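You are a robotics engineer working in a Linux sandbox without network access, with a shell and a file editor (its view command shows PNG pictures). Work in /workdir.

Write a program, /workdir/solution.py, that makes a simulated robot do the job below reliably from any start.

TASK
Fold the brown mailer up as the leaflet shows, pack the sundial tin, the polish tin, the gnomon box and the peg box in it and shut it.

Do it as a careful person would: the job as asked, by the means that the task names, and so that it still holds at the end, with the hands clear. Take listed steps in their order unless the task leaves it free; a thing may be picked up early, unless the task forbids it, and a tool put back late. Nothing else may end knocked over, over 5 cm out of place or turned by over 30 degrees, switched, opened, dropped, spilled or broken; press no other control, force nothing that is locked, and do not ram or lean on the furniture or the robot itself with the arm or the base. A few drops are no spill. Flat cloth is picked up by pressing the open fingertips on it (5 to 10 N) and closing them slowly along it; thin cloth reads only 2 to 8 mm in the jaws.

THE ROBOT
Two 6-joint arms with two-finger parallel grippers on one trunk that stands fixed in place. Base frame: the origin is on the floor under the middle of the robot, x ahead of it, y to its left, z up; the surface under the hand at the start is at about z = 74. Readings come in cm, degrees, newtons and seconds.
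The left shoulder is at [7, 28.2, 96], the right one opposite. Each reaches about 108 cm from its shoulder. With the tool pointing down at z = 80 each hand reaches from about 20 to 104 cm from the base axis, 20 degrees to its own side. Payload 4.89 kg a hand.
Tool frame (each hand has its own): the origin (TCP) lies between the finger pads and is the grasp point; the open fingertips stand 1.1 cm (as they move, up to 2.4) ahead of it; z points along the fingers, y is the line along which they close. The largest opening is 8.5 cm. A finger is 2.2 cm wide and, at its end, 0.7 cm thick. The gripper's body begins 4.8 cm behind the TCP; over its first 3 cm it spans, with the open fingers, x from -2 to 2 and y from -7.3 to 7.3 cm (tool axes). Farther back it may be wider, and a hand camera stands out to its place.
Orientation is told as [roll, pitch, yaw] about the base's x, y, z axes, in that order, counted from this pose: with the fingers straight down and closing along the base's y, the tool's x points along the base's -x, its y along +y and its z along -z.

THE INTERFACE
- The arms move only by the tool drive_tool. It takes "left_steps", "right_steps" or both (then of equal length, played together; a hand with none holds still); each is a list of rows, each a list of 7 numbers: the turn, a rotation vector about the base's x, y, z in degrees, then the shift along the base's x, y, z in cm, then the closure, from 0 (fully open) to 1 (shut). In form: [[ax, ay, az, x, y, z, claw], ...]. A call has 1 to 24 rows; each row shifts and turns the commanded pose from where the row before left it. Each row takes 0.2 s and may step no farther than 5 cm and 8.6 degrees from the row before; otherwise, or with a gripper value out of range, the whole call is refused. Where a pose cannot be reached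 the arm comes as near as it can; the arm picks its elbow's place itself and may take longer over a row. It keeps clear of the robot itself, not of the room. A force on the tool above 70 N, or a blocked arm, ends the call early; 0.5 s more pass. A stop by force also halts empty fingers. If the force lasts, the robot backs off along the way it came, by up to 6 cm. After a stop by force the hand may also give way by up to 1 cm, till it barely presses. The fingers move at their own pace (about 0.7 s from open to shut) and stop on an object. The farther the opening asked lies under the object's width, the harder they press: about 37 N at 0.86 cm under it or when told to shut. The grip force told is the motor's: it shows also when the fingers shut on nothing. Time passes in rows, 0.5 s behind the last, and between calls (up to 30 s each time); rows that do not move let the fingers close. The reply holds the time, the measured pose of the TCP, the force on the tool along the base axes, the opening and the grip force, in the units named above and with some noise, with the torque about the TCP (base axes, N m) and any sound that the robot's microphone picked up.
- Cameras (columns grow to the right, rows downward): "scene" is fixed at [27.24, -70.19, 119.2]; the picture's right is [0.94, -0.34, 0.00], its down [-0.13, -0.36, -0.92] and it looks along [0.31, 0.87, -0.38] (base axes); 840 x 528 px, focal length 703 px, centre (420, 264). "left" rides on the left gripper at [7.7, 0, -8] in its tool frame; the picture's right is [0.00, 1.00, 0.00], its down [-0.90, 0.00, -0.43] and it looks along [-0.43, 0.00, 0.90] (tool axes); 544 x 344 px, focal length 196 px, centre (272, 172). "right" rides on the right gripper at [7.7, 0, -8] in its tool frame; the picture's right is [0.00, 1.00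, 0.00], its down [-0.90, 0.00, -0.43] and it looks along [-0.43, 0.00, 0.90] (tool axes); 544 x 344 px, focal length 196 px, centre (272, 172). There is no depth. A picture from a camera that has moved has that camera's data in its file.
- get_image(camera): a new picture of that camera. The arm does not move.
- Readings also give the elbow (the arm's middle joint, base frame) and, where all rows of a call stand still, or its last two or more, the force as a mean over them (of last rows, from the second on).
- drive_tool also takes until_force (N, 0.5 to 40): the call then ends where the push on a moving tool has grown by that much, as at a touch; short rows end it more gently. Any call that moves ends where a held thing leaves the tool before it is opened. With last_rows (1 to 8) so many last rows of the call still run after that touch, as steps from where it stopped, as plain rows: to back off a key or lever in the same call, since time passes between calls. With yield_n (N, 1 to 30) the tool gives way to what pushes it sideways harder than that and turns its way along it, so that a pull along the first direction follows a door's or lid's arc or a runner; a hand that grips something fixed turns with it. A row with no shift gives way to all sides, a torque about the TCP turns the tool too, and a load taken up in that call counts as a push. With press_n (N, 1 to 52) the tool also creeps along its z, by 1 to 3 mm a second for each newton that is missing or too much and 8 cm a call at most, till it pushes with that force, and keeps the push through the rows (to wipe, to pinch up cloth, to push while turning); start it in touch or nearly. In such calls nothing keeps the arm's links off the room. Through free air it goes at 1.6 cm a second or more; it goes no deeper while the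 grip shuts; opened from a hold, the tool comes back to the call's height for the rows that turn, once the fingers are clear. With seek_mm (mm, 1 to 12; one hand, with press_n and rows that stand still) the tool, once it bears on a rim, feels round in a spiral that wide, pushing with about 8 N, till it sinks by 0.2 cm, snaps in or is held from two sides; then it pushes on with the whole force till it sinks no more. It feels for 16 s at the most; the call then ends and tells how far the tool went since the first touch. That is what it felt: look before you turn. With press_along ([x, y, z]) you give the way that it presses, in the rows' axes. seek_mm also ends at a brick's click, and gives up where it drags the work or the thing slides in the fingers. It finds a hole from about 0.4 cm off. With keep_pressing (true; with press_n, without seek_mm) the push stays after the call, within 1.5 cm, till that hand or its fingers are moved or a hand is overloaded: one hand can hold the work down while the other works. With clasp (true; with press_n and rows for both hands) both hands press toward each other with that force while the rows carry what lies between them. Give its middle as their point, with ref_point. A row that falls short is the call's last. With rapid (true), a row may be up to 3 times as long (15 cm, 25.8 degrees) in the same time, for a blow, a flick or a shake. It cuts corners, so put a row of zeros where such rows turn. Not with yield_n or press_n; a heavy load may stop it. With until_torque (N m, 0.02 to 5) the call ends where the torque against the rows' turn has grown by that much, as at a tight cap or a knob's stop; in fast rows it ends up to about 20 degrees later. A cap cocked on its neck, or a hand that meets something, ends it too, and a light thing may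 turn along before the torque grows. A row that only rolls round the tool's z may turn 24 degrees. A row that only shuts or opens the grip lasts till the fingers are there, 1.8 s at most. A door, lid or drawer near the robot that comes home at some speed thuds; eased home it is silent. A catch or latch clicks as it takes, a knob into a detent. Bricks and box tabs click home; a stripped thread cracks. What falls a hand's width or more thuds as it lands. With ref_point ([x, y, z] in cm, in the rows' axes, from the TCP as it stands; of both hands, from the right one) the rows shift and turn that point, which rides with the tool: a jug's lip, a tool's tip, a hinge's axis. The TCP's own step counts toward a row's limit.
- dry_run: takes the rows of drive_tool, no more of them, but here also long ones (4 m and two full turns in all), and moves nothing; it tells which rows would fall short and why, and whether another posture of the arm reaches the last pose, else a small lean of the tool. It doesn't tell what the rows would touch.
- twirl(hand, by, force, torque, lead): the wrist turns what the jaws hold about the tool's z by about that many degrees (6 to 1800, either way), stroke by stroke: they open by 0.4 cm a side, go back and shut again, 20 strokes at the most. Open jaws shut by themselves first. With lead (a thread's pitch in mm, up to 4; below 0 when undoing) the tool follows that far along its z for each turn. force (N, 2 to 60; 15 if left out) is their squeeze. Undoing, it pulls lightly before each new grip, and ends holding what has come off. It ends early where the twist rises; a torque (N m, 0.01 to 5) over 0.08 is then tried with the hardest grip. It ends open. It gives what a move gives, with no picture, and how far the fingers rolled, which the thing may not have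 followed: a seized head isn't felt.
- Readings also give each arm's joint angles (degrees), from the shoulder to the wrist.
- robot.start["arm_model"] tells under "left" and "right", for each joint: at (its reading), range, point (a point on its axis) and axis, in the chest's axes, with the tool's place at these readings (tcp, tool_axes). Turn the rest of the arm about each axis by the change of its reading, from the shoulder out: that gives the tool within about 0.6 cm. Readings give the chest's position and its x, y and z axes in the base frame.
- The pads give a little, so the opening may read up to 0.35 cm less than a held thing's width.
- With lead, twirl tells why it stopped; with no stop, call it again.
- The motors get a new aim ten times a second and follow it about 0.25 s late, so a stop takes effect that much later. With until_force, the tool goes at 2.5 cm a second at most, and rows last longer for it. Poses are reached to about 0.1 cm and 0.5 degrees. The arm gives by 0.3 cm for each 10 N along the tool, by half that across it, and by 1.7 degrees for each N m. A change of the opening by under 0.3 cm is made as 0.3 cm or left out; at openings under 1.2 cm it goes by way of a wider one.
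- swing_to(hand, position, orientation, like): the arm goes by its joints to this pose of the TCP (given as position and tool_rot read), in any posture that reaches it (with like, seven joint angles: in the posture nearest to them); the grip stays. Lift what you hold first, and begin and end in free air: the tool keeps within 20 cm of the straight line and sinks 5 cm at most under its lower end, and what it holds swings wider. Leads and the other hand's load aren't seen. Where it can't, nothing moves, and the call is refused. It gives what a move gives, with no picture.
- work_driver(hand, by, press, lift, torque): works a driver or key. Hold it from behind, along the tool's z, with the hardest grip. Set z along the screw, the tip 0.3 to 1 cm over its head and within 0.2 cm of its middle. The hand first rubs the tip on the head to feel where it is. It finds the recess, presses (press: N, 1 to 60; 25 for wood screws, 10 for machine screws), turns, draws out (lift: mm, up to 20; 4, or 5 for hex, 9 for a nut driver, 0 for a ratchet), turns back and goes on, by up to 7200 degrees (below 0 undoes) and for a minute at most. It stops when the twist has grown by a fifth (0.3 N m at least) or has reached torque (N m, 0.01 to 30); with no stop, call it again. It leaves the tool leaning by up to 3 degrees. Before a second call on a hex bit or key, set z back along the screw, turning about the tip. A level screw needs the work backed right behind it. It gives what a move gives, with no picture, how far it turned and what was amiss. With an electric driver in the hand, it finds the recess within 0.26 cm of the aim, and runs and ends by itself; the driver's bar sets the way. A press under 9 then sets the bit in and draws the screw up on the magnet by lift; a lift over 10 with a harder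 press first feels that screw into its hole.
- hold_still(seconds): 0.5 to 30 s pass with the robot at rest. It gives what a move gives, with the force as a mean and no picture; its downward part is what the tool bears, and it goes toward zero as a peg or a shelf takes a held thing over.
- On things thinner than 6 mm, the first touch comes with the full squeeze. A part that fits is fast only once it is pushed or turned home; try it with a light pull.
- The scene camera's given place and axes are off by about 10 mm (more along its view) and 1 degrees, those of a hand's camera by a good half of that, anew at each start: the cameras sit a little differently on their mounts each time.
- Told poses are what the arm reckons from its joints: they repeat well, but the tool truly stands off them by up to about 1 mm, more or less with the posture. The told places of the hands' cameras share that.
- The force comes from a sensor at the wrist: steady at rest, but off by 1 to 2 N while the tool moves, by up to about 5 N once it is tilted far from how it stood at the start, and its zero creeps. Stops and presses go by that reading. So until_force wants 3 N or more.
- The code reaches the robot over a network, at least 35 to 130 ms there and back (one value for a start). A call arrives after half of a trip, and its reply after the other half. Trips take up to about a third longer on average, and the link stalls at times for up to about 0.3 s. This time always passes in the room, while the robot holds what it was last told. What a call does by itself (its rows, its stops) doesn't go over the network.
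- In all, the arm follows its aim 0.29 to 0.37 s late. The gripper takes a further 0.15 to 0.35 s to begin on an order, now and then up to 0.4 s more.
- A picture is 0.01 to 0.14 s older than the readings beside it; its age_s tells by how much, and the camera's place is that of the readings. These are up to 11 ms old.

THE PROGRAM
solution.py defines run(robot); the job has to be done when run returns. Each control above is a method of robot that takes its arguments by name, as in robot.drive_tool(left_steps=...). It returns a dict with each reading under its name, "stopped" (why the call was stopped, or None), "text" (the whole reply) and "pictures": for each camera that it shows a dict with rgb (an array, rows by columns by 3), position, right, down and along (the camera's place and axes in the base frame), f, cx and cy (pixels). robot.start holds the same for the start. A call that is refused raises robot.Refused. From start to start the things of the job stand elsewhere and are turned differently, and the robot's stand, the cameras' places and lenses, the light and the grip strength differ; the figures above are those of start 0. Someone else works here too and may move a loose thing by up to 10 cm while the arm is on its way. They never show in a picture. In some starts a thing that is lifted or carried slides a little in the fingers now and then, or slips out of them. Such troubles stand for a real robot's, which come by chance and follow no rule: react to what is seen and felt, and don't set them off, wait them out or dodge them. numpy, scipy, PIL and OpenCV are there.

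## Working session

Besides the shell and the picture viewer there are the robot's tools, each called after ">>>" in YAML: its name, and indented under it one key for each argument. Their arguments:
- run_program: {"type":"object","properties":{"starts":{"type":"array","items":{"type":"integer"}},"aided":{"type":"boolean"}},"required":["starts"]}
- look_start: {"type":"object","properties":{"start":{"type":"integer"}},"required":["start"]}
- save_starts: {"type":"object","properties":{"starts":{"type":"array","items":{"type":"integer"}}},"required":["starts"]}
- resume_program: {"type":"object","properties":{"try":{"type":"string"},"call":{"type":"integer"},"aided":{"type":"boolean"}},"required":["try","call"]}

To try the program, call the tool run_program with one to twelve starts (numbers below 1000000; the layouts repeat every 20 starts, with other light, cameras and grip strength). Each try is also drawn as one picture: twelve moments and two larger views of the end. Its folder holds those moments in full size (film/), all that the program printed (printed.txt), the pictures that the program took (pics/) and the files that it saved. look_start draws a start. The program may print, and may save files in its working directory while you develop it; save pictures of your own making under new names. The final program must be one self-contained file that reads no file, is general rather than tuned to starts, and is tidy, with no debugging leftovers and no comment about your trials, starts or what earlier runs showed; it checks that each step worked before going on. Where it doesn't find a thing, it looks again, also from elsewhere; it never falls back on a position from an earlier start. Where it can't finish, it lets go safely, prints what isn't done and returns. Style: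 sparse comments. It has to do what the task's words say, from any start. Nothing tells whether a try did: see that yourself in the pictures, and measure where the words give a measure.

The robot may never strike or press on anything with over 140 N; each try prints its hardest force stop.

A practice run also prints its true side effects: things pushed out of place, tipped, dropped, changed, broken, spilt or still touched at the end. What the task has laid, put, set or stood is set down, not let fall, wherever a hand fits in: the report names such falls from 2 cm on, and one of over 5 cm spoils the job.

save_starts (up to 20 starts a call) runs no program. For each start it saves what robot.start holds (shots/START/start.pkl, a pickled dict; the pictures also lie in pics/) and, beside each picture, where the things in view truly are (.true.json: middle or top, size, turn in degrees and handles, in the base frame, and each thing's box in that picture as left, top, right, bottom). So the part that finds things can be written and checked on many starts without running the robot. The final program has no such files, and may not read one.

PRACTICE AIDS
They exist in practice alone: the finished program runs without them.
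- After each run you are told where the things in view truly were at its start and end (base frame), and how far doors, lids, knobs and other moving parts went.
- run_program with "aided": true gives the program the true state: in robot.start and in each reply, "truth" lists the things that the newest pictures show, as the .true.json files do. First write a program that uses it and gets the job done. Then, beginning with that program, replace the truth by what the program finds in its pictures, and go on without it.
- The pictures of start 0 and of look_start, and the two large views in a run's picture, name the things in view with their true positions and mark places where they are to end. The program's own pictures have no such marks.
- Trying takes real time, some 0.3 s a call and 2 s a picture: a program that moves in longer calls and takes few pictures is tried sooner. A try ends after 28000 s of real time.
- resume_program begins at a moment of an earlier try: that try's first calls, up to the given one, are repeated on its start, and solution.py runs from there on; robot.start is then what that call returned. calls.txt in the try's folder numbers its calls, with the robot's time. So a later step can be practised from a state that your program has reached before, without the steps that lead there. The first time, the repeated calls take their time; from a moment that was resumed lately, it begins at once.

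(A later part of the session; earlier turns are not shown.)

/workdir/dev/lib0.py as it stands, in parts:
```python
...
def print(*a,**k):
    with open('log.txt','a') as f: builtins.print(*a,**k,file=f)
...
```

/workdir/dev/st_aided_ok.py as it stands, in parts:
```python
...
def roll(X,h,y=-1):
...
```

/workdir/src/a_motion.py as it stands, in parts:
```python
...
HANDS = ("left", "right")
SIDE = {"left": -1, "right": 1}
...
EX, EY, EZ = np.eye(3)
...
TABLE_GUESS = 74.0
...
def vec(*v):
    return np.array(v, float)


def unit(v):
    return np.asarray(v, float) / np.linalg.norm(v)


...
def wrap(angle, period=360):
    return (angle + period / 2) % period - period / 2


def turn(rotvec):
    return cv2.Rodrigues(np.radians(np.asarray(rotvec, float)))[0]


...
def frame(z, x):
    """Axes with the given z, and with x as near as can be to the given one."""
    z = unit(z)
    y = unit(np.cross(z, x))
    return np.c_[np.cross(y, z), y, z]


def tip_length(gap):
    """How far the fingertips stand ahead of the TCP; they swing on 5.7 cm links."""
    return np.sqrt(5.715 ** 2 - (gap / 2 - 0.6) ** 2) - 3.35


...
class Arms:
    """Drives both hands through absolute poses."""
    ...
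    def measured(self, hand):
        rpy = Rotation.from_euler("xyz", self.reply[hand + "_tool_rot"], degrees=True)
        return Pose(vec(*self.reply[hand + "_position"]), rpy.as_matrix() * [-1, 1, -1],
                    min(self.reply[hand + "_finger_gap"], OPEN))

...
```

View /workdir/m.png

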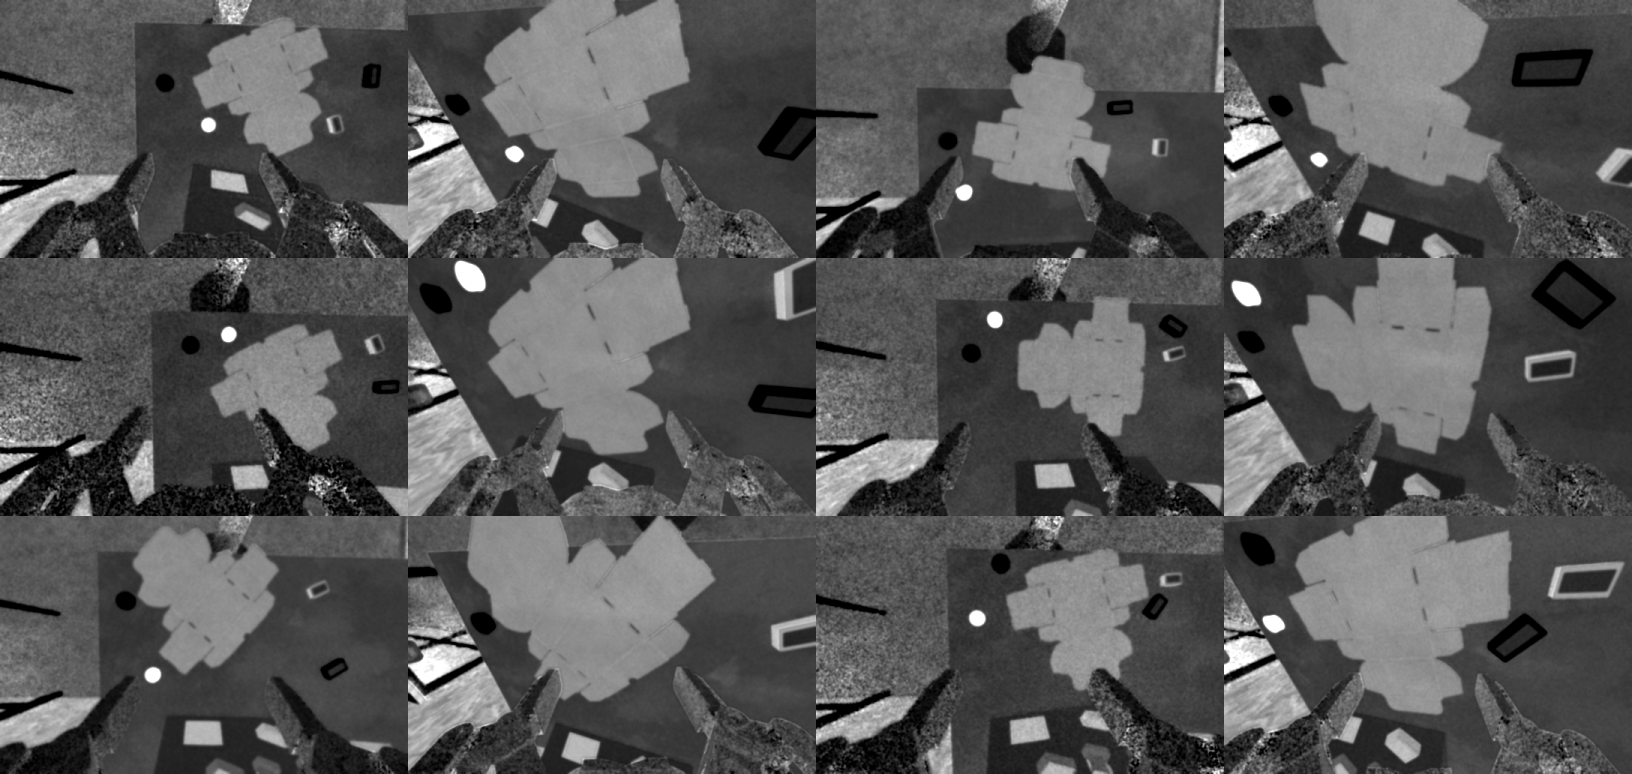

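```bash
cd /workdir; cat > src/b_model.py <<'E'
CARD = 0.3
HALF_DEPTH, HALF_WIDTH = 5.89, 9.32
WALL, STRIP, INNER = 5.81, 0.68, 5.68
EAR_X, WING_X = 9.0, 8.25
LID, TUCK = 11.46, 5.1
RIM = WALL + CARD
PIVOT = vec(0, 5.3, 0)

Panel = namedtuple("Panel", "parent hinge axis outline holes")


def cut_panels():
    """The flat blank. Each outline begins with the two ends of its crease."""
    panels = {}

    def add(name, parent, outline, holes=()):
        points = np.c_[outline, np.zeros(len(outline))]
        axis = unit(points[1] - points[0])
        axis *= np.sign(np.cross(axis, points.mean(0) - points[0])[2])
        panels[name] = Panel(parent, points[0], axis, points, [np.c_[h, np.zeros(len(h))] for h in holes])

    def mirrored(half, flip):
        half = np.array(half, float)
        return np.r_[half[:1] * flip, half, half[:0:-1] * flip]

    d, w = HALF_DEPTH, HALF_WIDTH
    rim, far, top = d + WALL, d + WALL + LID, w + WALL
    slot = np.array([(8.42, 1.9), (8.86, 1.9), (8.86, 4.35), (8.42, 4.35)])
    ear = np.array([(0, 0.3), (0, 5.6), (2.6, 5.6), (5.3, 4.4), (5.3, 0.7), (4.9, 0.3)]) + (EAR_X, d)
    wing = np.array([(0, 0.3), (0, 11.0), (4.2, 9.9), (4.95, 9.0), (4.95, 4.8), (4.3, 3.0), (2.6, 1.2)]) + (WING_X, rim)
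    tuck = np.array([(7.8, 0), (7.8, 2.6), (7.2, 4.2), (5.6, TUCK)]) + (0, far)
    add("floor", None, mirrored([(w, -d), (w, d)], (-1, 1)), [slot * (k, j) for k in (-1, 1) for j in (-1, 1)])
    add("front", "floor", mirrored([(EAR_X, -d), (EAR_X, -rim), (1.2, -rim), (0.6, 1.05 - rim)], (-1, 1)))
    add("back", "floor", mirrored([(EAR_X, d), (EAR_X, rim)], (-1, 1)))
    add("lid", "back", mirrored([(WING_X, rim), (WING_X, far)], (-1, 1)))
    add("tuck", "lid", mirrored(tuck, (-1, 1)))
    for side, k in SIDE.items():
        add(side + " front ear", "front", ear * (k, -1))
        add(side + " back ear", "back", ear * (k, 1))
        add(side + " wing", "lid", wing * (k, 1))
        add(side + " outer", "floor", mirrored([(w, 5.85), (top, 5.85)], (1, -1)) * (k, 1))
        add(side + " strip", side + " outer", mirrored([(top, 5.55), (top + STRIP, 5.55)], (1, -1)) * (k, 1))
        add(side + " inner", side + " strip",
            mirrored([(top + STRIP, 5.55), (top + STRIP + INNER, 5.35)], (1, -1)) * (k, 1))
    return panels


def edge_samples(panel, spacing=0.6):
    """Points along a panel's edges, with the edges' directions and outward normals."""
    points, along, outward = [], [], []
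    for loop, sense in [(panel.outline, 1)] + [(hole, -1) for hole in panel.holes]:
        following = np.roll(loop, -1, 0)
        sense *= np.sign(np.cross(loop, following)[:, 2].sum())
        for a, b in zip(loop, following):
            count = int(np.linalg.norm(b - a) / spacing)
            for part in (np.arange(count) + 1) / (count + 1):
                points.append(a + part * (b - a))
                along.append(unit(b - a))
                outward.append(sense * np.cross(along[-1], EZ))
    return np.array(points), np.array(along), np.array(outward)


PANELS = cut_panels()
EDGES = {name: edge_samples(panel) for name, panel in PANELS.items()}


def placed_panels(state):
    """Turn and shift that take each flat panel to where it stands in the base frame."""
    placed = {"floor": (turn(state["yaw"] * EZ), vec(state["x"], state["y"], state["z"] + CARD / 2))}
    for name, panel in PANELS.items():
        if panel.parent:
            R, t = placed[panel.parent]
            fold = turn(state[name] * panel.axis)
            placed[name] = R @ fold, t + R @ (panel.hinge - fold @ panel.hinge)
    return placed


def placed_edges(state):
    """All edge samples in the base frame: points, directions, outward normals, face normals."""
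    parts = []
    for name, (R, t) in placed_panels(state).items():
        points, along, outward = EDGES[name]
        parts.append(np.stack([points @ R.T + t, along @ R.T, outward @ R.T, np.tile(R[:, 2], (len(points), 1))]))
    return np.concatenate(parts, 1)


E
cat > src/c_view.py <<'E'
CARD_WARMTH = 0.12
MOUNT = {"dx": 0.7, "dy": 0.7, "dz": 1.0, "rx": 1.0, "ry": 1.0, "rz": 1.0, "zoom": 1.0}
MAP_CELL = 0.4
MAP_X, MAP_Y = np.meshgrid(np.arange(8, 112, MAP_CELL), np.arange(-66, 70, MAP_CELL), indexing="ij")


def map_cells(points):
    """Column and row on the table map."""
    points = np.asarray(points)
    return np.stack([points[..., 1] - MAP_Y[0, 0], points[..., 0] - MAP_X[0, 0]], -1) / MAP_CELL


def fill(mask, corners, value=1):
    cv2.fillPoly(mask, [np.round(np.clip(corners, -2e4, 2e4) * 16).astype(np.int32)], value, shift=4)


def robot_balls(arms, hand):
    """Balls (centre, radius) that cover what this hand's camera can see of the robot."""
    balls = []
    for h in HANDS:
        p, R, gap = arms.measured(h)
        tip, pad = tip_length(gap), gap / 2
        local = [(0, k * y, z, r) for k in (-1, 1) for y, z, r in (
            (pad + 0.4, tip - 0.7, 1.6), (pad + 0.6, tip - 2.3, 1.7), (pad + 1.2, tip - 4.2, 2.3),
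            (pad / 2 + 3.4, -4.8, 2.6), (4.6, -6.5, 2.6), (1.5, -6.5, 3.0))]
        if h != hand:
            local += [(7.5, 0, -10, 4), (0, 0, -11, 6.5), (0, 0, -18, 6.5), (0, 0, -27, 12)]
            wrist, elbow = p - 27 * R[:, 2], vec(*arms.reply[h + "_elbow"])
            balls += [(wrist + part * (elbow - wrist), 13) for part in (0.25, 0.5, 0.75, 1)]
        balls += [(p + R @ ball[:3], ball[3]) for ball in local]
    return balls


class View:
    """One hand camera picture, with its colours taken relative to the bare table's."""

    def __init__(self, hand, picture, balls, state, tint=None):
        self.hand = hand
        self.position = vec(*picture["position"])
        self.axes = np.c_[picture["right"], picture["down"], picture["along"]]
        self.f, self.centre = picture["f"], vec(picture["cx"], picture["cy"]) - 0.5
        rgb = cv2.GaussianBlur(np.asarray(picture["rgb"], np.float32), (0, 0), 0.8) + 4
        self.light = rgb.mean(2)
        self.shape = self.light.shape
        eye, rays = self.rays(state)
        self.clear = np.ones(self.shape, bool)
        for centre, radius in balls:
            reach = np.linalg.norm(centre - eye)
            if reach > radius:
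                self.clear &= rays @ (centre - eye) < np.sqrt(reach ** 2 - radius ** 2)
        self.light /= np.percentile(self.light, 85)
        colour = np.log(rgb[..., :2] / rgb[..., 1:])
        self.tint = self.table_tint(colour) if tint is None else tint
        self.warm, self.yellow = np.moveaxis(colour - self.tint, 2, 0).astype(np.float32)
        self.card = np.clip(self.warm / CARD_WARMTH, 0, 1) * (self.warm < 0.4) * (abs(self.yellow - self.warm) < 0.16)

    def table_tint(self, colour):
        """The commonest bright colour that is not the card's."""
        bright = colour[self.clear & (self.light > 0.65)]
        bright = bright[bright[:, 0] < np.percentile(bright[:, 0], 25) + CARD_WARMTH / 2]
        return np.median(bright, 0)

    def camera(self, state):
        m = [state[self.hand + " " + key] for key in MOUNT]
        return self.position + self.axes @ m[:3], self.axes @ turn(m[3:6]), self.f * (1 + m[6] / 100)

    def rays(self, state):
        eye, axes, f = self.camera(state)
        rows, columns = np.indices(self.shape)
        rays = np.dstack([columns - self.centre[0], rows - self.centre[1], np.full(self.shape, f)]) @ axes.T
        return eye, rays / np.linalg.norm(rays, axis=2, keepdims=True)

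    def project(self, state, points):
        eye, axes, f = self.camera(state)
        seen = (points - eye) @ axes
        return self.centre + f * seen[..., :2] / np.maximum(seen[..., 2:], 0.5)

    @staticmethod
    def sample(image, pixels):
        return ndimage.map_coordinates(np.asarray(image, np.float32), [pixels[..., 1], pixels[..., 0]], order=1)

    def on_map(self, state, images, height=0.0):
        """The images as seen from straight above, if all they show lay at that height."""
        pixels = self.project(state, np.dstack([MAP_X, MAP_Y, np.full(MAP_X.shape, state["z"] + height)]))
        pixels = np.clip(pixels, -9, 9999).astype(np.float32)
        return [cv2.remap(np.asarray(image, np.float32), pixels, None, cv2.INTER_LINEAR) for image in images]

    def silhouette(self, state):
        mask = np.zeros(self.shape, np.uint8)
        for name, (R, t) in placed_panels(state).items():
            fill(mask, self.project(state, PANELS[name].outline @ R.T + t))
            for hole in PANELS[name].holes:
                fill(mask, self.project(state, hole @ R.T + t), 0)
        return mask

    def evidence(self):
        """Per pixel, from -1 (surely not card) to 1 (surely card)."""
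        return (2 * self.card - 1) * self.clear * np.clip(self.light * 2.5 - 0.5, 0, 1)

    def match_edges(self, state, reach):
        """Find the card's outline within reach pixels of where the state puts it."""
        points, along, outward, normals = placed_edges(state)
        pixels = self.project(state, points)
        tangent = self.project(state, points + 0.05 * along) - pixels
        across = tangent[:, ::-1] * (1, -1) / (np.linalg.norm(tangent, axis=1, keepdims=True) + 1e-9)

        def shift(by):
            return np.sum((self.project(state, points + 0.05 * by) - pixels) * across, 1, keepdims=True)

        across *= np.sign(shift(outward))
        facing = np.sign(np.sum((self.camera(state)[0] - points) * normals, 1, keepdims=True))
        lift = CARD / 4 * (facing + np.sign(shift(normals)))
        pixels = self.project(state, points + lift * normals)
        offsets = np.arange(-reach - 2, reach + 2.1, 0.5)
        line = pixels[:, None] + offsets[:, None] * across[:, None]
        model = self.sample(self.silhouette(state), line)
        usable = (model[:, offsets > 1.6].max(1) < 0.5) & (model[:, offsets < -1.6].min(1) > 0.5)
        usable &= self.sample(self.clear, line).min(1) > 0.99
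        usable &= self.sample(self.light, line[:, -4:]).min(1) > 0.45
        warm = self.sample(self.warm, line)
        inside, outside = warm[:, :4].mean(1), warm[:, -4:].mean(1)
        found = usable & (inside - outside > 0.06) & (abs(inside - 0.17) < 0.1) & (abs(outside - 0.01) < 0.08)
        share = (warm[found, 4:-4] - outside[found, None]) / (inside - outside)[found, None]
        offset = (np.clip(share, -0.1, 1.1).mean(1) - 0.5) * (2 * reach + 0.5)
        edge = np.sum(pixels[found] * across[found], 1) + offset
        return found, lift[found], across[found], edge, usable.sum()


Fit = namedtuple("Fit", "state share doubt")


def fit_outline(state, views, spread, reaches=(9, 6, 4, 3, 3)):
    """Adjust the values named in spread, each expected within its spread, to the card's outline."""
    keys, sigma = list(spread), vec(*spread.values())
    start = vec(*(state[key] for key in keys))
    values = start.copy()

    def state_at(numbers):
        return {**state, **dict(zip(keys, numbers))}

    def misses(numbers):
        trial = state_at(numbers)
        points, _, _, normals = placed_edges(trial)
        return np.concatenate([np.sum(view.project(trial, points[found] + lift * normals[found]) * across, 1) - edge
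                               for view, (found, lift, across, edge, _) in zip(views, matches)])

    for reach in reaches:
        matches = [view.match_edges(state_at(values), reach) for view in views]
        miss = misses(values)
        slope = np.stack([(misses(values + nudge) - miss) / 0.01 for nudge in 0.01 * np.eye(len(keys))], 1)
        change = np.zeros(len(keys))
        for scale in (reach / 2, reach / 4, reach / 6):
            weight = 1 / (1 + ((miss + slope @ change) / scale) ** 2) ** 2
            stiffness = slope.T @ (slope * weight[:, None]) + np.diag(sigma ** -2)
            change = -np.linalg.solve(stiffness, slope.T @ (weight * miss) + (values - start) / sigma ** 2)
        values += change
    share = np.sum(abs(miss + slope @ change) < 1.2) / max(sum(match[-1] for match in matches), 30)
    return Fit(state_at(values), share, dict(zip(keys, np.sqrt(np.diag(np.linalg.inv(stiffness))))))


def search_place(state, views, yaws):
    """Coarse search for the mailer, folded as in the state, over the whole table."""
    evidence = [np.fft.rfft2(view.on_map(state, [view.evidence()], CARD)[0]) for view in views]
    best = (-np.inf, state)
    for yaw in yaws:
        trial = {**state, "yaw": yaw}
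        score = np.fft.irfft2(sum(seen * np.fft.rfft2(view.on_map(state, [view.silhouette(trial)], CARD)[0]).conj()
                                  for view, seen in zip(views, evidence)), MAP_X.shape)
        dx, dy = MAP_CELL * wrap(vec(*np.unravel_index(score.argmax(), score.shape)), vec(*score.shape))
        if score.max() > best[0]:
            best = score.max(), {**trial, "x": state["x"] + dx, "y": state["y"] + dy}
    return best[1]


def first_state():
    state = {"x": 52.0, "y": 0.0, "z": TABLE_GUESS, "yaw": 0.0}
    state.update({name: 0.0 for name in PANELS})
    state.update({hand + " " + key: 0.0 for hand in HANDS for key in MOUNT})
    return state


E
cat > dev/off.py <<'E'
import glob,pickle,sys,time
for _f in sorted(glob.glob('/workdir/src/*.py')): exec(compile(open(_f).read(),_f,'exec'))
np.set_printoptions(precision=2,suppress=True,linewidth=200)
class FakeRobot:
    def __init__(s,r): s.start=r
def mkview(rec,state,tints):
    h,p,r=rec[:3]; v=View(h,p,robot_balls(Arms(FakeRobot(r)),h),state,tints.get(h)); tints.setdefault(h,v.tint); v.rgb=p['rgb']; return v
def true_pose(T):
    m=T['brown mailer']; a=m['yaw']; c=np.array(m['centre'][:2]); num=den=0
    for n,off in(('front wall',-90),('lid',90),('tuck flap',90),('left inner wall',180),('right inner wall',0),('left wall top',180),('right wall top',0),('left outer wall',180),('right outer wall',0)):
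        if 'brown mailer '+n in T:
            d=np.array(T['brown mailer '+n]['centre'][:2])-c; w=d@d; num+=w*wrap(np.degrees(np.arctan2(d[1],d[0]))-off-a); den+=w
    return vec(*c,a+num/(den+30))
def overlay(v,state,scale=1):
    im=(255*(v.rgb[...,::-1]/255.)**.7).astype('uint8'); im[~v.clear]//=2; im=cv2.resize(im,None,fx=scale,fy=scale,interpolation=cv2.INTER_CUBIC)
    for n,(R,t) in placed_panels(state).items():
        for l in [PANELS[n].outline]+PANELS[n].holes:
            cv2.polylines(im,[np.round(((v.project(state,l@R.T+t)+.5)*scale-.5)*16).astype('int32')],True,(0,255,0),1,cv2.LINE_AA,4)
    f=v.match_edges(state,3)[0]
    for q in (v.project(state,placed_edges(state)[0][f])+.5)*scale: cv2.circle(im,tuple(q.astype(int).tolist()),1,(0,0,255),-1)
    return im
def grid(ims,n,out='/workdir/m.png'):
    ims=list(ims)
    while len(ims)%n: ims.append(ims[0]*0)
    cv2.imwrite(out,np.vstack([np.hstack(ims[i:i+n]) for i in range(0,len(ims),n)]))
E
cat > dev/cal.py <<'E'
exec(open('dev/off.py').read())
ALL=[]
for f in sorted(glob.glob('runs/038*/survey.pkl')):
    out,T=pickle.load(open(f,'rb')); t0=time.time(); s=first_state(); tints={}
    V=[mkview(r,s,tints) for r in out]; tp=true_pose(T)
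    err=lambda s: vec(s['x']-tp[0],s['y']-tp[1],wrap(s['yaw']-tp[2]),s['z']-74)
    s=search_place(s,V[:2],range(0,360,6)); e0=err(s)
    sp={'x':3,'y':3,'yaw':6,**{h+' '+k:v for h in HANDS for k,v in MOUNT.items()}}
    s1=fit_outline(s,V[:2],sp).state; s.update({k:s1[k] for k in('x','y','yaw')})
    F=fit_outline(s,V,{**sp,'z':1},(16,12,9,6,4,3,3)); s=F.state
    print(f[9:16],e0[:3],err(s),round(F.share,2),*[vec(*[s[h+' '+k] for k in MOUNT]) for h in HANDS],round(time.time()-t0,1))
    ALL.append((s,[mkview(r,s,tints) for r in out],T))
print({k:round(v,2) for k,v in F.doubt.items()}.values())
pickle.dump([a[0] for a in ALL],open('dev/cal.pkl','wb'))
X,Y=np.meshgrid(np.arange(-2,23,1/36),np.arange(29.5,-13,-1/36)); acc=0;w=0
for s,V,T in ALL:
    R,t=placed_panels(s)['floor']
    for v in V[2:]:
        for k in(-1,1):
            P=np.dstack([k*X,Y,X*0+.1])@R.T+t; px=v.project(s,P).clip(-9,999).astype('f'); d=np.linalg.norm(P-v.position,axis=2)
            ww=cv2.remap((v.clear&(v.light>.3)).astype('f'),px,None,1)*(20/d)**6; acc=acc+ww*cv2.remap(v.warm,px,None,1); w=w+ww
im=cv2.cvtColor(np.clip(60+acc/w*1200,0,255).astype('uint8'),8)
for p in PANELS.values():
    for l in [p.outline]+p.holes: cv2.polylines(im,[np.round(np.c_[l[:,0]+2,29.5-l[:,1]]*36*16).astype('int32')],True,(0,0,255),1,16,4)
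cv2.imwrite('m.png',np.rot90(im))
E
python dev/cal.py 2>&1 | sed 's/np.float64//g; s/  */ /g'
```

```text
start11 [-0.1 -0.3 1.14] [-0.09 -0.05 -0.21 0.03] 0.8 [ 0.25 0.02 -0.36 0.43 0.11 -0.24 0.26] [-0.18 0.66 -0.32 0.56 0.1 0.25 -0.36] 1.1
start12 [-0.8 -0.3 -1.87] [-0.09 0.01 -0.03 0.13] 0.79 [ 0.03 0.58 1.01 -0.42 -0.04 0.04 -0.57] [ 0.35 0.28 -0.03 -0.03 -0.15 -0.49 -0.49] 1.1
start15 [-0.8 0. -2.37] [ 0.05 -0.09 -0.2 0.05] 0.82 [-0.23 0.39 -0.69 0.06 -0.02 -0.09 0.44] [ 0.3 0.57 -0.34 -0.7 -0.32 -0.36 -0.93] 1.1
start17 [-0.1 0.8 1.74] [-0.01 -0.12 0.27 0.05] 0.81 [-0.66 0.37 0.05 0.29 0.46 -0.1 -0.77] [-0.44 -0.35 0.23 0.3 -0.51 -0.38 -0.04] 1.2
start2/ [-0.4 -0.2 -0.29] [-0.08 -0.11 -0.11 -0.07] 0.82 [-0.52 0.55 0.62 -0.23 0.17 0.83 0.06] [ 0.03 0.28 1.8 0.45 -0.27 -0.18 -0.85] 1.2
start8/ [-0.8 0. -1.44] [ 0.03 -0.02 -0.19 0. ] 0.81 [ 0.76 0.2 0.48 0.12 -0.22 -0.37 0.24] [-0.44 0.75 1.67 -0.21 0.42 0.43 -0.06] 1.2
dict_values([(0.02), (0.02), (0.08), (0.06), (0.04), (0.07), (0.06), (0.08), (0.08), (0.22), (0.06), (0.06), (0.07), (0.07), (0.09), (0.08), (0.25), (0.05)])
```

View /workdir/m.png

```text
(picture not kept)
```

```bash
cd /workdir; python - <<'E'
s=open('src/b_model.py').read()
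s=s.replace("[(0, 0.3), (0, 5.6), (2.6, 5.6), (5.3, 4.4), (5.3, 0.7), (4.9, 0.3)]","[(0, 0.25), (0, 5.55), (2.75, 5.55), (5.56, 4.1), (5.56, 0.25)]")
s=s.replace("[(0, 0.3), (0, 11.0), (4.2, 9.9), (4.95, 9.0), (4.95, 4.8), (4.3, 3.0), (2.6, 1.2)]","[(0, 0.1), (0, 10.75), (4.88, 8.97), (4.88, 4.8), (4.05, 2.95), (2.5, 1.25)]")
s=s.replace("[(7.8, 0), (7.8, 2.6), (7.2, 4.2), (5.6, TUCK)]","[(7.8, 0), (7.8, 3.0), (7.5, 4.0), (6.8, 4.75), (5.7, TUCK)]")
s=s.replace("(w, 5.85), (top, 5.85)","(w, 6.04), (top, 6.04)").replace("INNER, 5.35","INNER, 5.3")
s=s.replace("""        add(side + " inner", side + " strip",
            mirrored([(top + STRIP, 5.55), (top + STRIP + INNER, 5.3)], (1, -1)) * (k, 1))""","""        add(side + " inner", side + " strip", mirrored(inner, (1, -1)) * (k, 1))""")
s=s.replace("""    add("floor",""","""    inner = np.array([(0, 5.55), (INNER, 5.3), (INNER, 4.1), (5.93, 4), (5.93, 2.1), (INNER, 2)]) + (top + STRIP, 0)
    add("floor",""").replace("5.81, 0.68, 5.68","5.81, 0.68, 5.65")
open('src/b_model.py','w').write(s)
E
python dev/cal.py 2>&1 | sed 's/np.float64//g; s/  */ /g' | head -6; sed -i 's/"zoom": 1.0/"zoom": 0.01/' src/c_view.py; python dev/cal.py 2>&1 | sed 's/np.float64//g; s/  */ /g' | head -6
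```

```text
start11 [-0.1 -0.3 1.14] [-0.11 0.01 -0.37 -0.01] 0.95 [ 0.29 0.01 -0.32 0.41 0.06 -0.12 0.14] [-0.28 0.6 -0.28 0.56 0.26 0.38 -0.36] 1.1
start12 [-0.8 -0.3 -1.87] [-0.06 0.09 0.08 0.03] 0.9 [ 0.06 0.56 1.15 -0.37 -0.01 -0.14 -0.86] [ 0.18 0.02 0.05 -0.33 0.1 -0.56 -0.62] 1.1
start15 [-0.8 0. -2.37] [ 0.02 -0.05 -0.39 0.07] 0.94 [-0.24 0.43 -0.59 0.12 -0. 0.11 -0.03] [ 0.14 0.47 -0.47 -0.69 -0.13 -0.14 -0.59] 1.1
start17 [-0.1 0.4 1.74] [ 0.01 -0.1 0.23 0.05] 0.95 [-0.77 0.38 -0.41 0.3 0.62 0.01 0.09] [-0.38 -0.27 0.2 0.41 -0.57 -0.47 -0.13] 1.1
start2/ [-0.4 -0.2 -0.29] [-0. -0.11 -0.32 0.06] 0.94 [-0.43 0.51 0.38 -0.41 0.11 0.93 0.15] [ 0.1 0.31 1.68 0.4 -0.38 -0.02 -1.1 ] 1.1
start8/ [-0.8 0. -1.44] [-0. 0.04 -0.32 0.02] 0.96 [ 0.84 0.16 0.52 0.05 -0.34 -0.24 0. ] [-0.51 0.64 1.7 -0.3 0.53 0.58 -0.37] 1.1
start11 [-0.1 -0.3 1.14] [-0.11 -0. -0.34 -0.02] 0.95 [ 0.27 0. -0.28 0.42 0.08 -0.14 0. ] [-0.31 0.61 -0.38 0.57 0.3 0.36 -0. ] 1.1
start12 [-0.8 -0.3 -1.87] [-0.06 0.09 0.04 0.04] 0.9 [ 0.08 0.55 0.82 -0.41 -0.05 -0.08 -0. ] [ 0.19 0.03 -0.14 -0.36 0.1 -0.53 -0. ] 1.1
start15 [-0.8 0. -2.37] [ 0.05 -0.07 -0.3 0.11] 0.92 [-0.26 0.44 -0.63 0.11 0.02 0.02 -0. ] [ 0.02 0.46 -0.7 -0.73 0.01 -0.17 -0. ] 1.0
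start17 [-0.1 0.4 1.74] [ 0.02 -0.1 0.23 0.05] 0.95 [-0.77 0.39 -0.38 0.31 0.63 0.01 0. ] [-0.39 -0.27 0.16 0.41 -0.55 -0.48 -0. ] 1.0
start2/ [-0.4 -0.2 -0.29] [ 0. -0.13 -0.32 0.06] 0.95 [-0.43 0.51 0.43 -0.4 0.1 0.93 0. ] [ 0.11 0.32 1.34 0.38 -0.41 0. -0. ] 1.1
start8/ [-0.8 0. -1.44] [-0. 0.03 -0.31 0.02] 0.95 [ 0.83 0.17 0.52 0.07 -0.33 -0.25 0. ] [-0.54 0.66 1.6 -0.27 0.56 0.56 -0. ] 1.0
```

```bash
cd /workdir && ls . src dev runs | head -120 && cat src/a_motion.py
```

```text
.:
G
L
R
dev
leaf.png
m.png
mont.py
pics
rect.py
runs
shots
solution.py
src
start0

dev:
cal.pkl
cal.py
col.py
lib0.py
off.py
st.py
st_aided_ok.py
survey.py
t1.py
t2.py
t3.py
tab.py

runs:
002_start18
003_start18
004_start18
005_start18
006_start18
007_start18
008_start18
009_start18
010_start18
011_start18
012_start18
013_start18
014_start18
015_start18
016_start18
017_start18
018_start18
019_start18
020_start18
021_start18
022_start18
023_start18
024_start18
025_start18
026_start18
027_start18
028_start18
029_start18
030_start18
031_start18
032_start18
033_start18
034_start18
035_start18
036_start18
037_start18
038_start11
038_start12
038_start15
038_start17
038_start2
038_start8

src:
a_motion.py
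b_model.py
c_view.py
"""Fold the brown mailer, pack the two tins and the two boxes in it, and shut it.

Lengths are in cm and angles in degrees. The mailer's own frame has its origin on the
table under the middle of its floor, x to its right and y toward its lid.
"""
import re
from collections import namedtuple

import cv2
import numpy as np
from scipy import ndimage
from scipy.spatial.transform import Rotation

HANDS = ("left", "right")
SIDE = {"left": -1, "right": 1}
OTHER = {"left": "right", "right": "left"}
EX, EY, EZ = np.eye(3)
OPEN = 8.5
TABLE_GUESS = 74.0

Pose = namedtuple("Pose", "p R gap")


class Trouble(Exception):
    """A step did not work."""


class Blocked(Trouble):
    """A move was stopped by force or fell short."""


def vec(*v):
    return np.array(v, float)


def unit(v):
    return np.asarray(v, float) / np.linalg.norm(v)


def cs(angle):
    return np.cos(np.radians(angle)), np.sin(np.radians(angle))


def wrap(angle, period=360):
    return (angle + period / 2) % period - period / 2


def turn(rotvec):
    return cv2.Rodrigues(np.radians(np.asarray(rotvec, float)))[0]


def turn_between(a, b):
    return Rotation.from_matrix(b @ a.T).as_rotvec(degrees=True)


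def frame(z, x):
    """Axes with the given z, and with x as near as can be to the given one."""
    z = unit(z)
    y = unit(np.cross(z, x))
    return np.c_[np.cross(y, z), y, z]


def tip_length(gap):
    """How far the fingertips stand ahead of the TCP; they swing on 5.7 cm links."""
    return np.sqrt(5.715 ** 2 - (gap / 2 - 0.6) ** 2) - 3.35


def tip_pose(point, R, gap, dx=0.0, dy=0.0):
    """The pose that puts the place (dx, dy) of the fingertips' plane at a point."""
    return Pose(point - R @ vec(dx, dy, tip_length(gap)), R, gap)


def shifted(pose, by):
    return pose._replace(p=pose.p + by)


class Arms:
    """Drives both hands through absolute poses."""

    def __init__(self, robot):
        self.robot = robot
        self.reply = robot.start
        self.aim = {h: self.measured(h) for h in HANDS}
        self.goal = dict(self.aim)

    def measured(self, hand):
        rpy = Rotation.from_euler("xyz", self.reply[hand + "_tool_rot"], degrees=True)
        return Pose(vec(*self.reply[hand + "_position"]), rpy.as_matrix() * [-1, 1, -1],
                    min(self.reply[hand + "_finger_gap"], OPEN))

    def force(self, hand):
        return vec(*self.reply[hand + "_force"])

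    def lag(self, hand):
        """How far the hand is held back from where it was sent."""
        return self.measured(hand).p - self.aim[hand].p

    def wait(self, seconds):
        self.reply = self.robot.hold_still(seconds=seconds)

    def settle(self, hand):
        """In free air, take up any drift between the sent and the measured pose."""
        aim, now, lag = self.aim[hand], self.measured(hand), self.lag(hand)
        turned = np.linalg.norm(turn_between(aim.R, now.R)) > 1
        if turned or abs(lag).max() > 0.13:
            self.aim[hand] = Pose(aim.p + lag * (abs(lag) > 0.13), now.R if turned else aim.R, aim.gap)

    def rows_through(self, ways, step, swing):
        rows, here = [], dict(self.goal)
        for i in range(max(map(len, ways.values()))):
            there = {**here, **{h: way[min(i, len(way) - 1)] for h, way in ways.items()}}
            turns = {h: turn_between(here[h].R, there[h].R) for h in HANDS}
            shifts = {h: there[h].p - here[h].p for h in HANDS}
            count = max(max(np.linalg.norm(turns[h]) / swing, np.linalg.norm(shifts[h]) / step) for h in HANDS)
            count = max(1, int(np.ceil(count)))
            for part in np.arange(1, count + 1) / count:
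                rows.append({h: Pose(here[h].p + part * shifts[h], turn(part * turns[h]) @ here[h].R,
                                     there[h].gap) for h in HANDS})
            here = there
        return rows

    def send(self, rows, hands, options):
        steps = {h + "_steps": [] for h in hands}
        for row in rows:
            for h in hands:
                closure = np.clip(1 - row[h].gap / OPEN, 0, 1)
                numbers = np.r_[turn_between(self.aim[h].R, row[h].R), row[h].p - self.aim[h].p, closure]
                steps[h + "_steps"].append(numbers.tolist())
                self.aim[h] = self.goal[h] = row[h]
        self.reply = self.robot.drive_tool(**steps, **options)

    def move(self, ways, step=3.5, swing=7.5, **options):
        """Move hands together through poses; tells whether until_force ended it early."""
        ways = {h: [way] if isinstance(way, Pose) else way for h, way in ways.items()}
        rows = self.rows_through(ways, step, swing)
        for _ in range(len(rows) + 8):
            if not rows:
                return False
            # A stop slackens both hands, so one that was pressing is sent to its goal again.
            hands = [h for h in HANDS if h in ways or self.aim[h] is not self.goal[h]]
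            chunk = rows[:24]
            self.send(chunk, hands, options)
            why = self.reply["stopped"]
            if not why and "short by" not in self.reply["text"]:
                rows = rows[24:]
                continue
            for h in HANDS:
                self.aim[h] = self.measured(h)._replace(gap=self.aim[h].gap)
            if why and "left the tool" in why:
                row = re.search(r"row (\d+)", why)
                rest = rows[min(int(row[1]) if row else 24, len(chunk)) - 1:]
                self.goal = dict(self.aim)
                ways = {h: [rest[0][h]] for h in HANDS}
                rows = self.rows_through(ways, max(step, 1.5), swing) + rest[1:]
                continue
            self.goal.update({h: self.aim[h] for h in ways})
            if why and "until_force" in options and "limit" not in why:
                return True
            raise Blocked(why or "a pose was out of reach")
        raise Blocked("the move kept stopping")

    def go(self, hand, way, step=3.5, **options):
        return self.move({hand: way}, step, **options)

    def rise(self, hand, by):
        self.go(hand, shifted(self.goal[hand], by * EZ), 1.5)
        self.settle(hand)
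```

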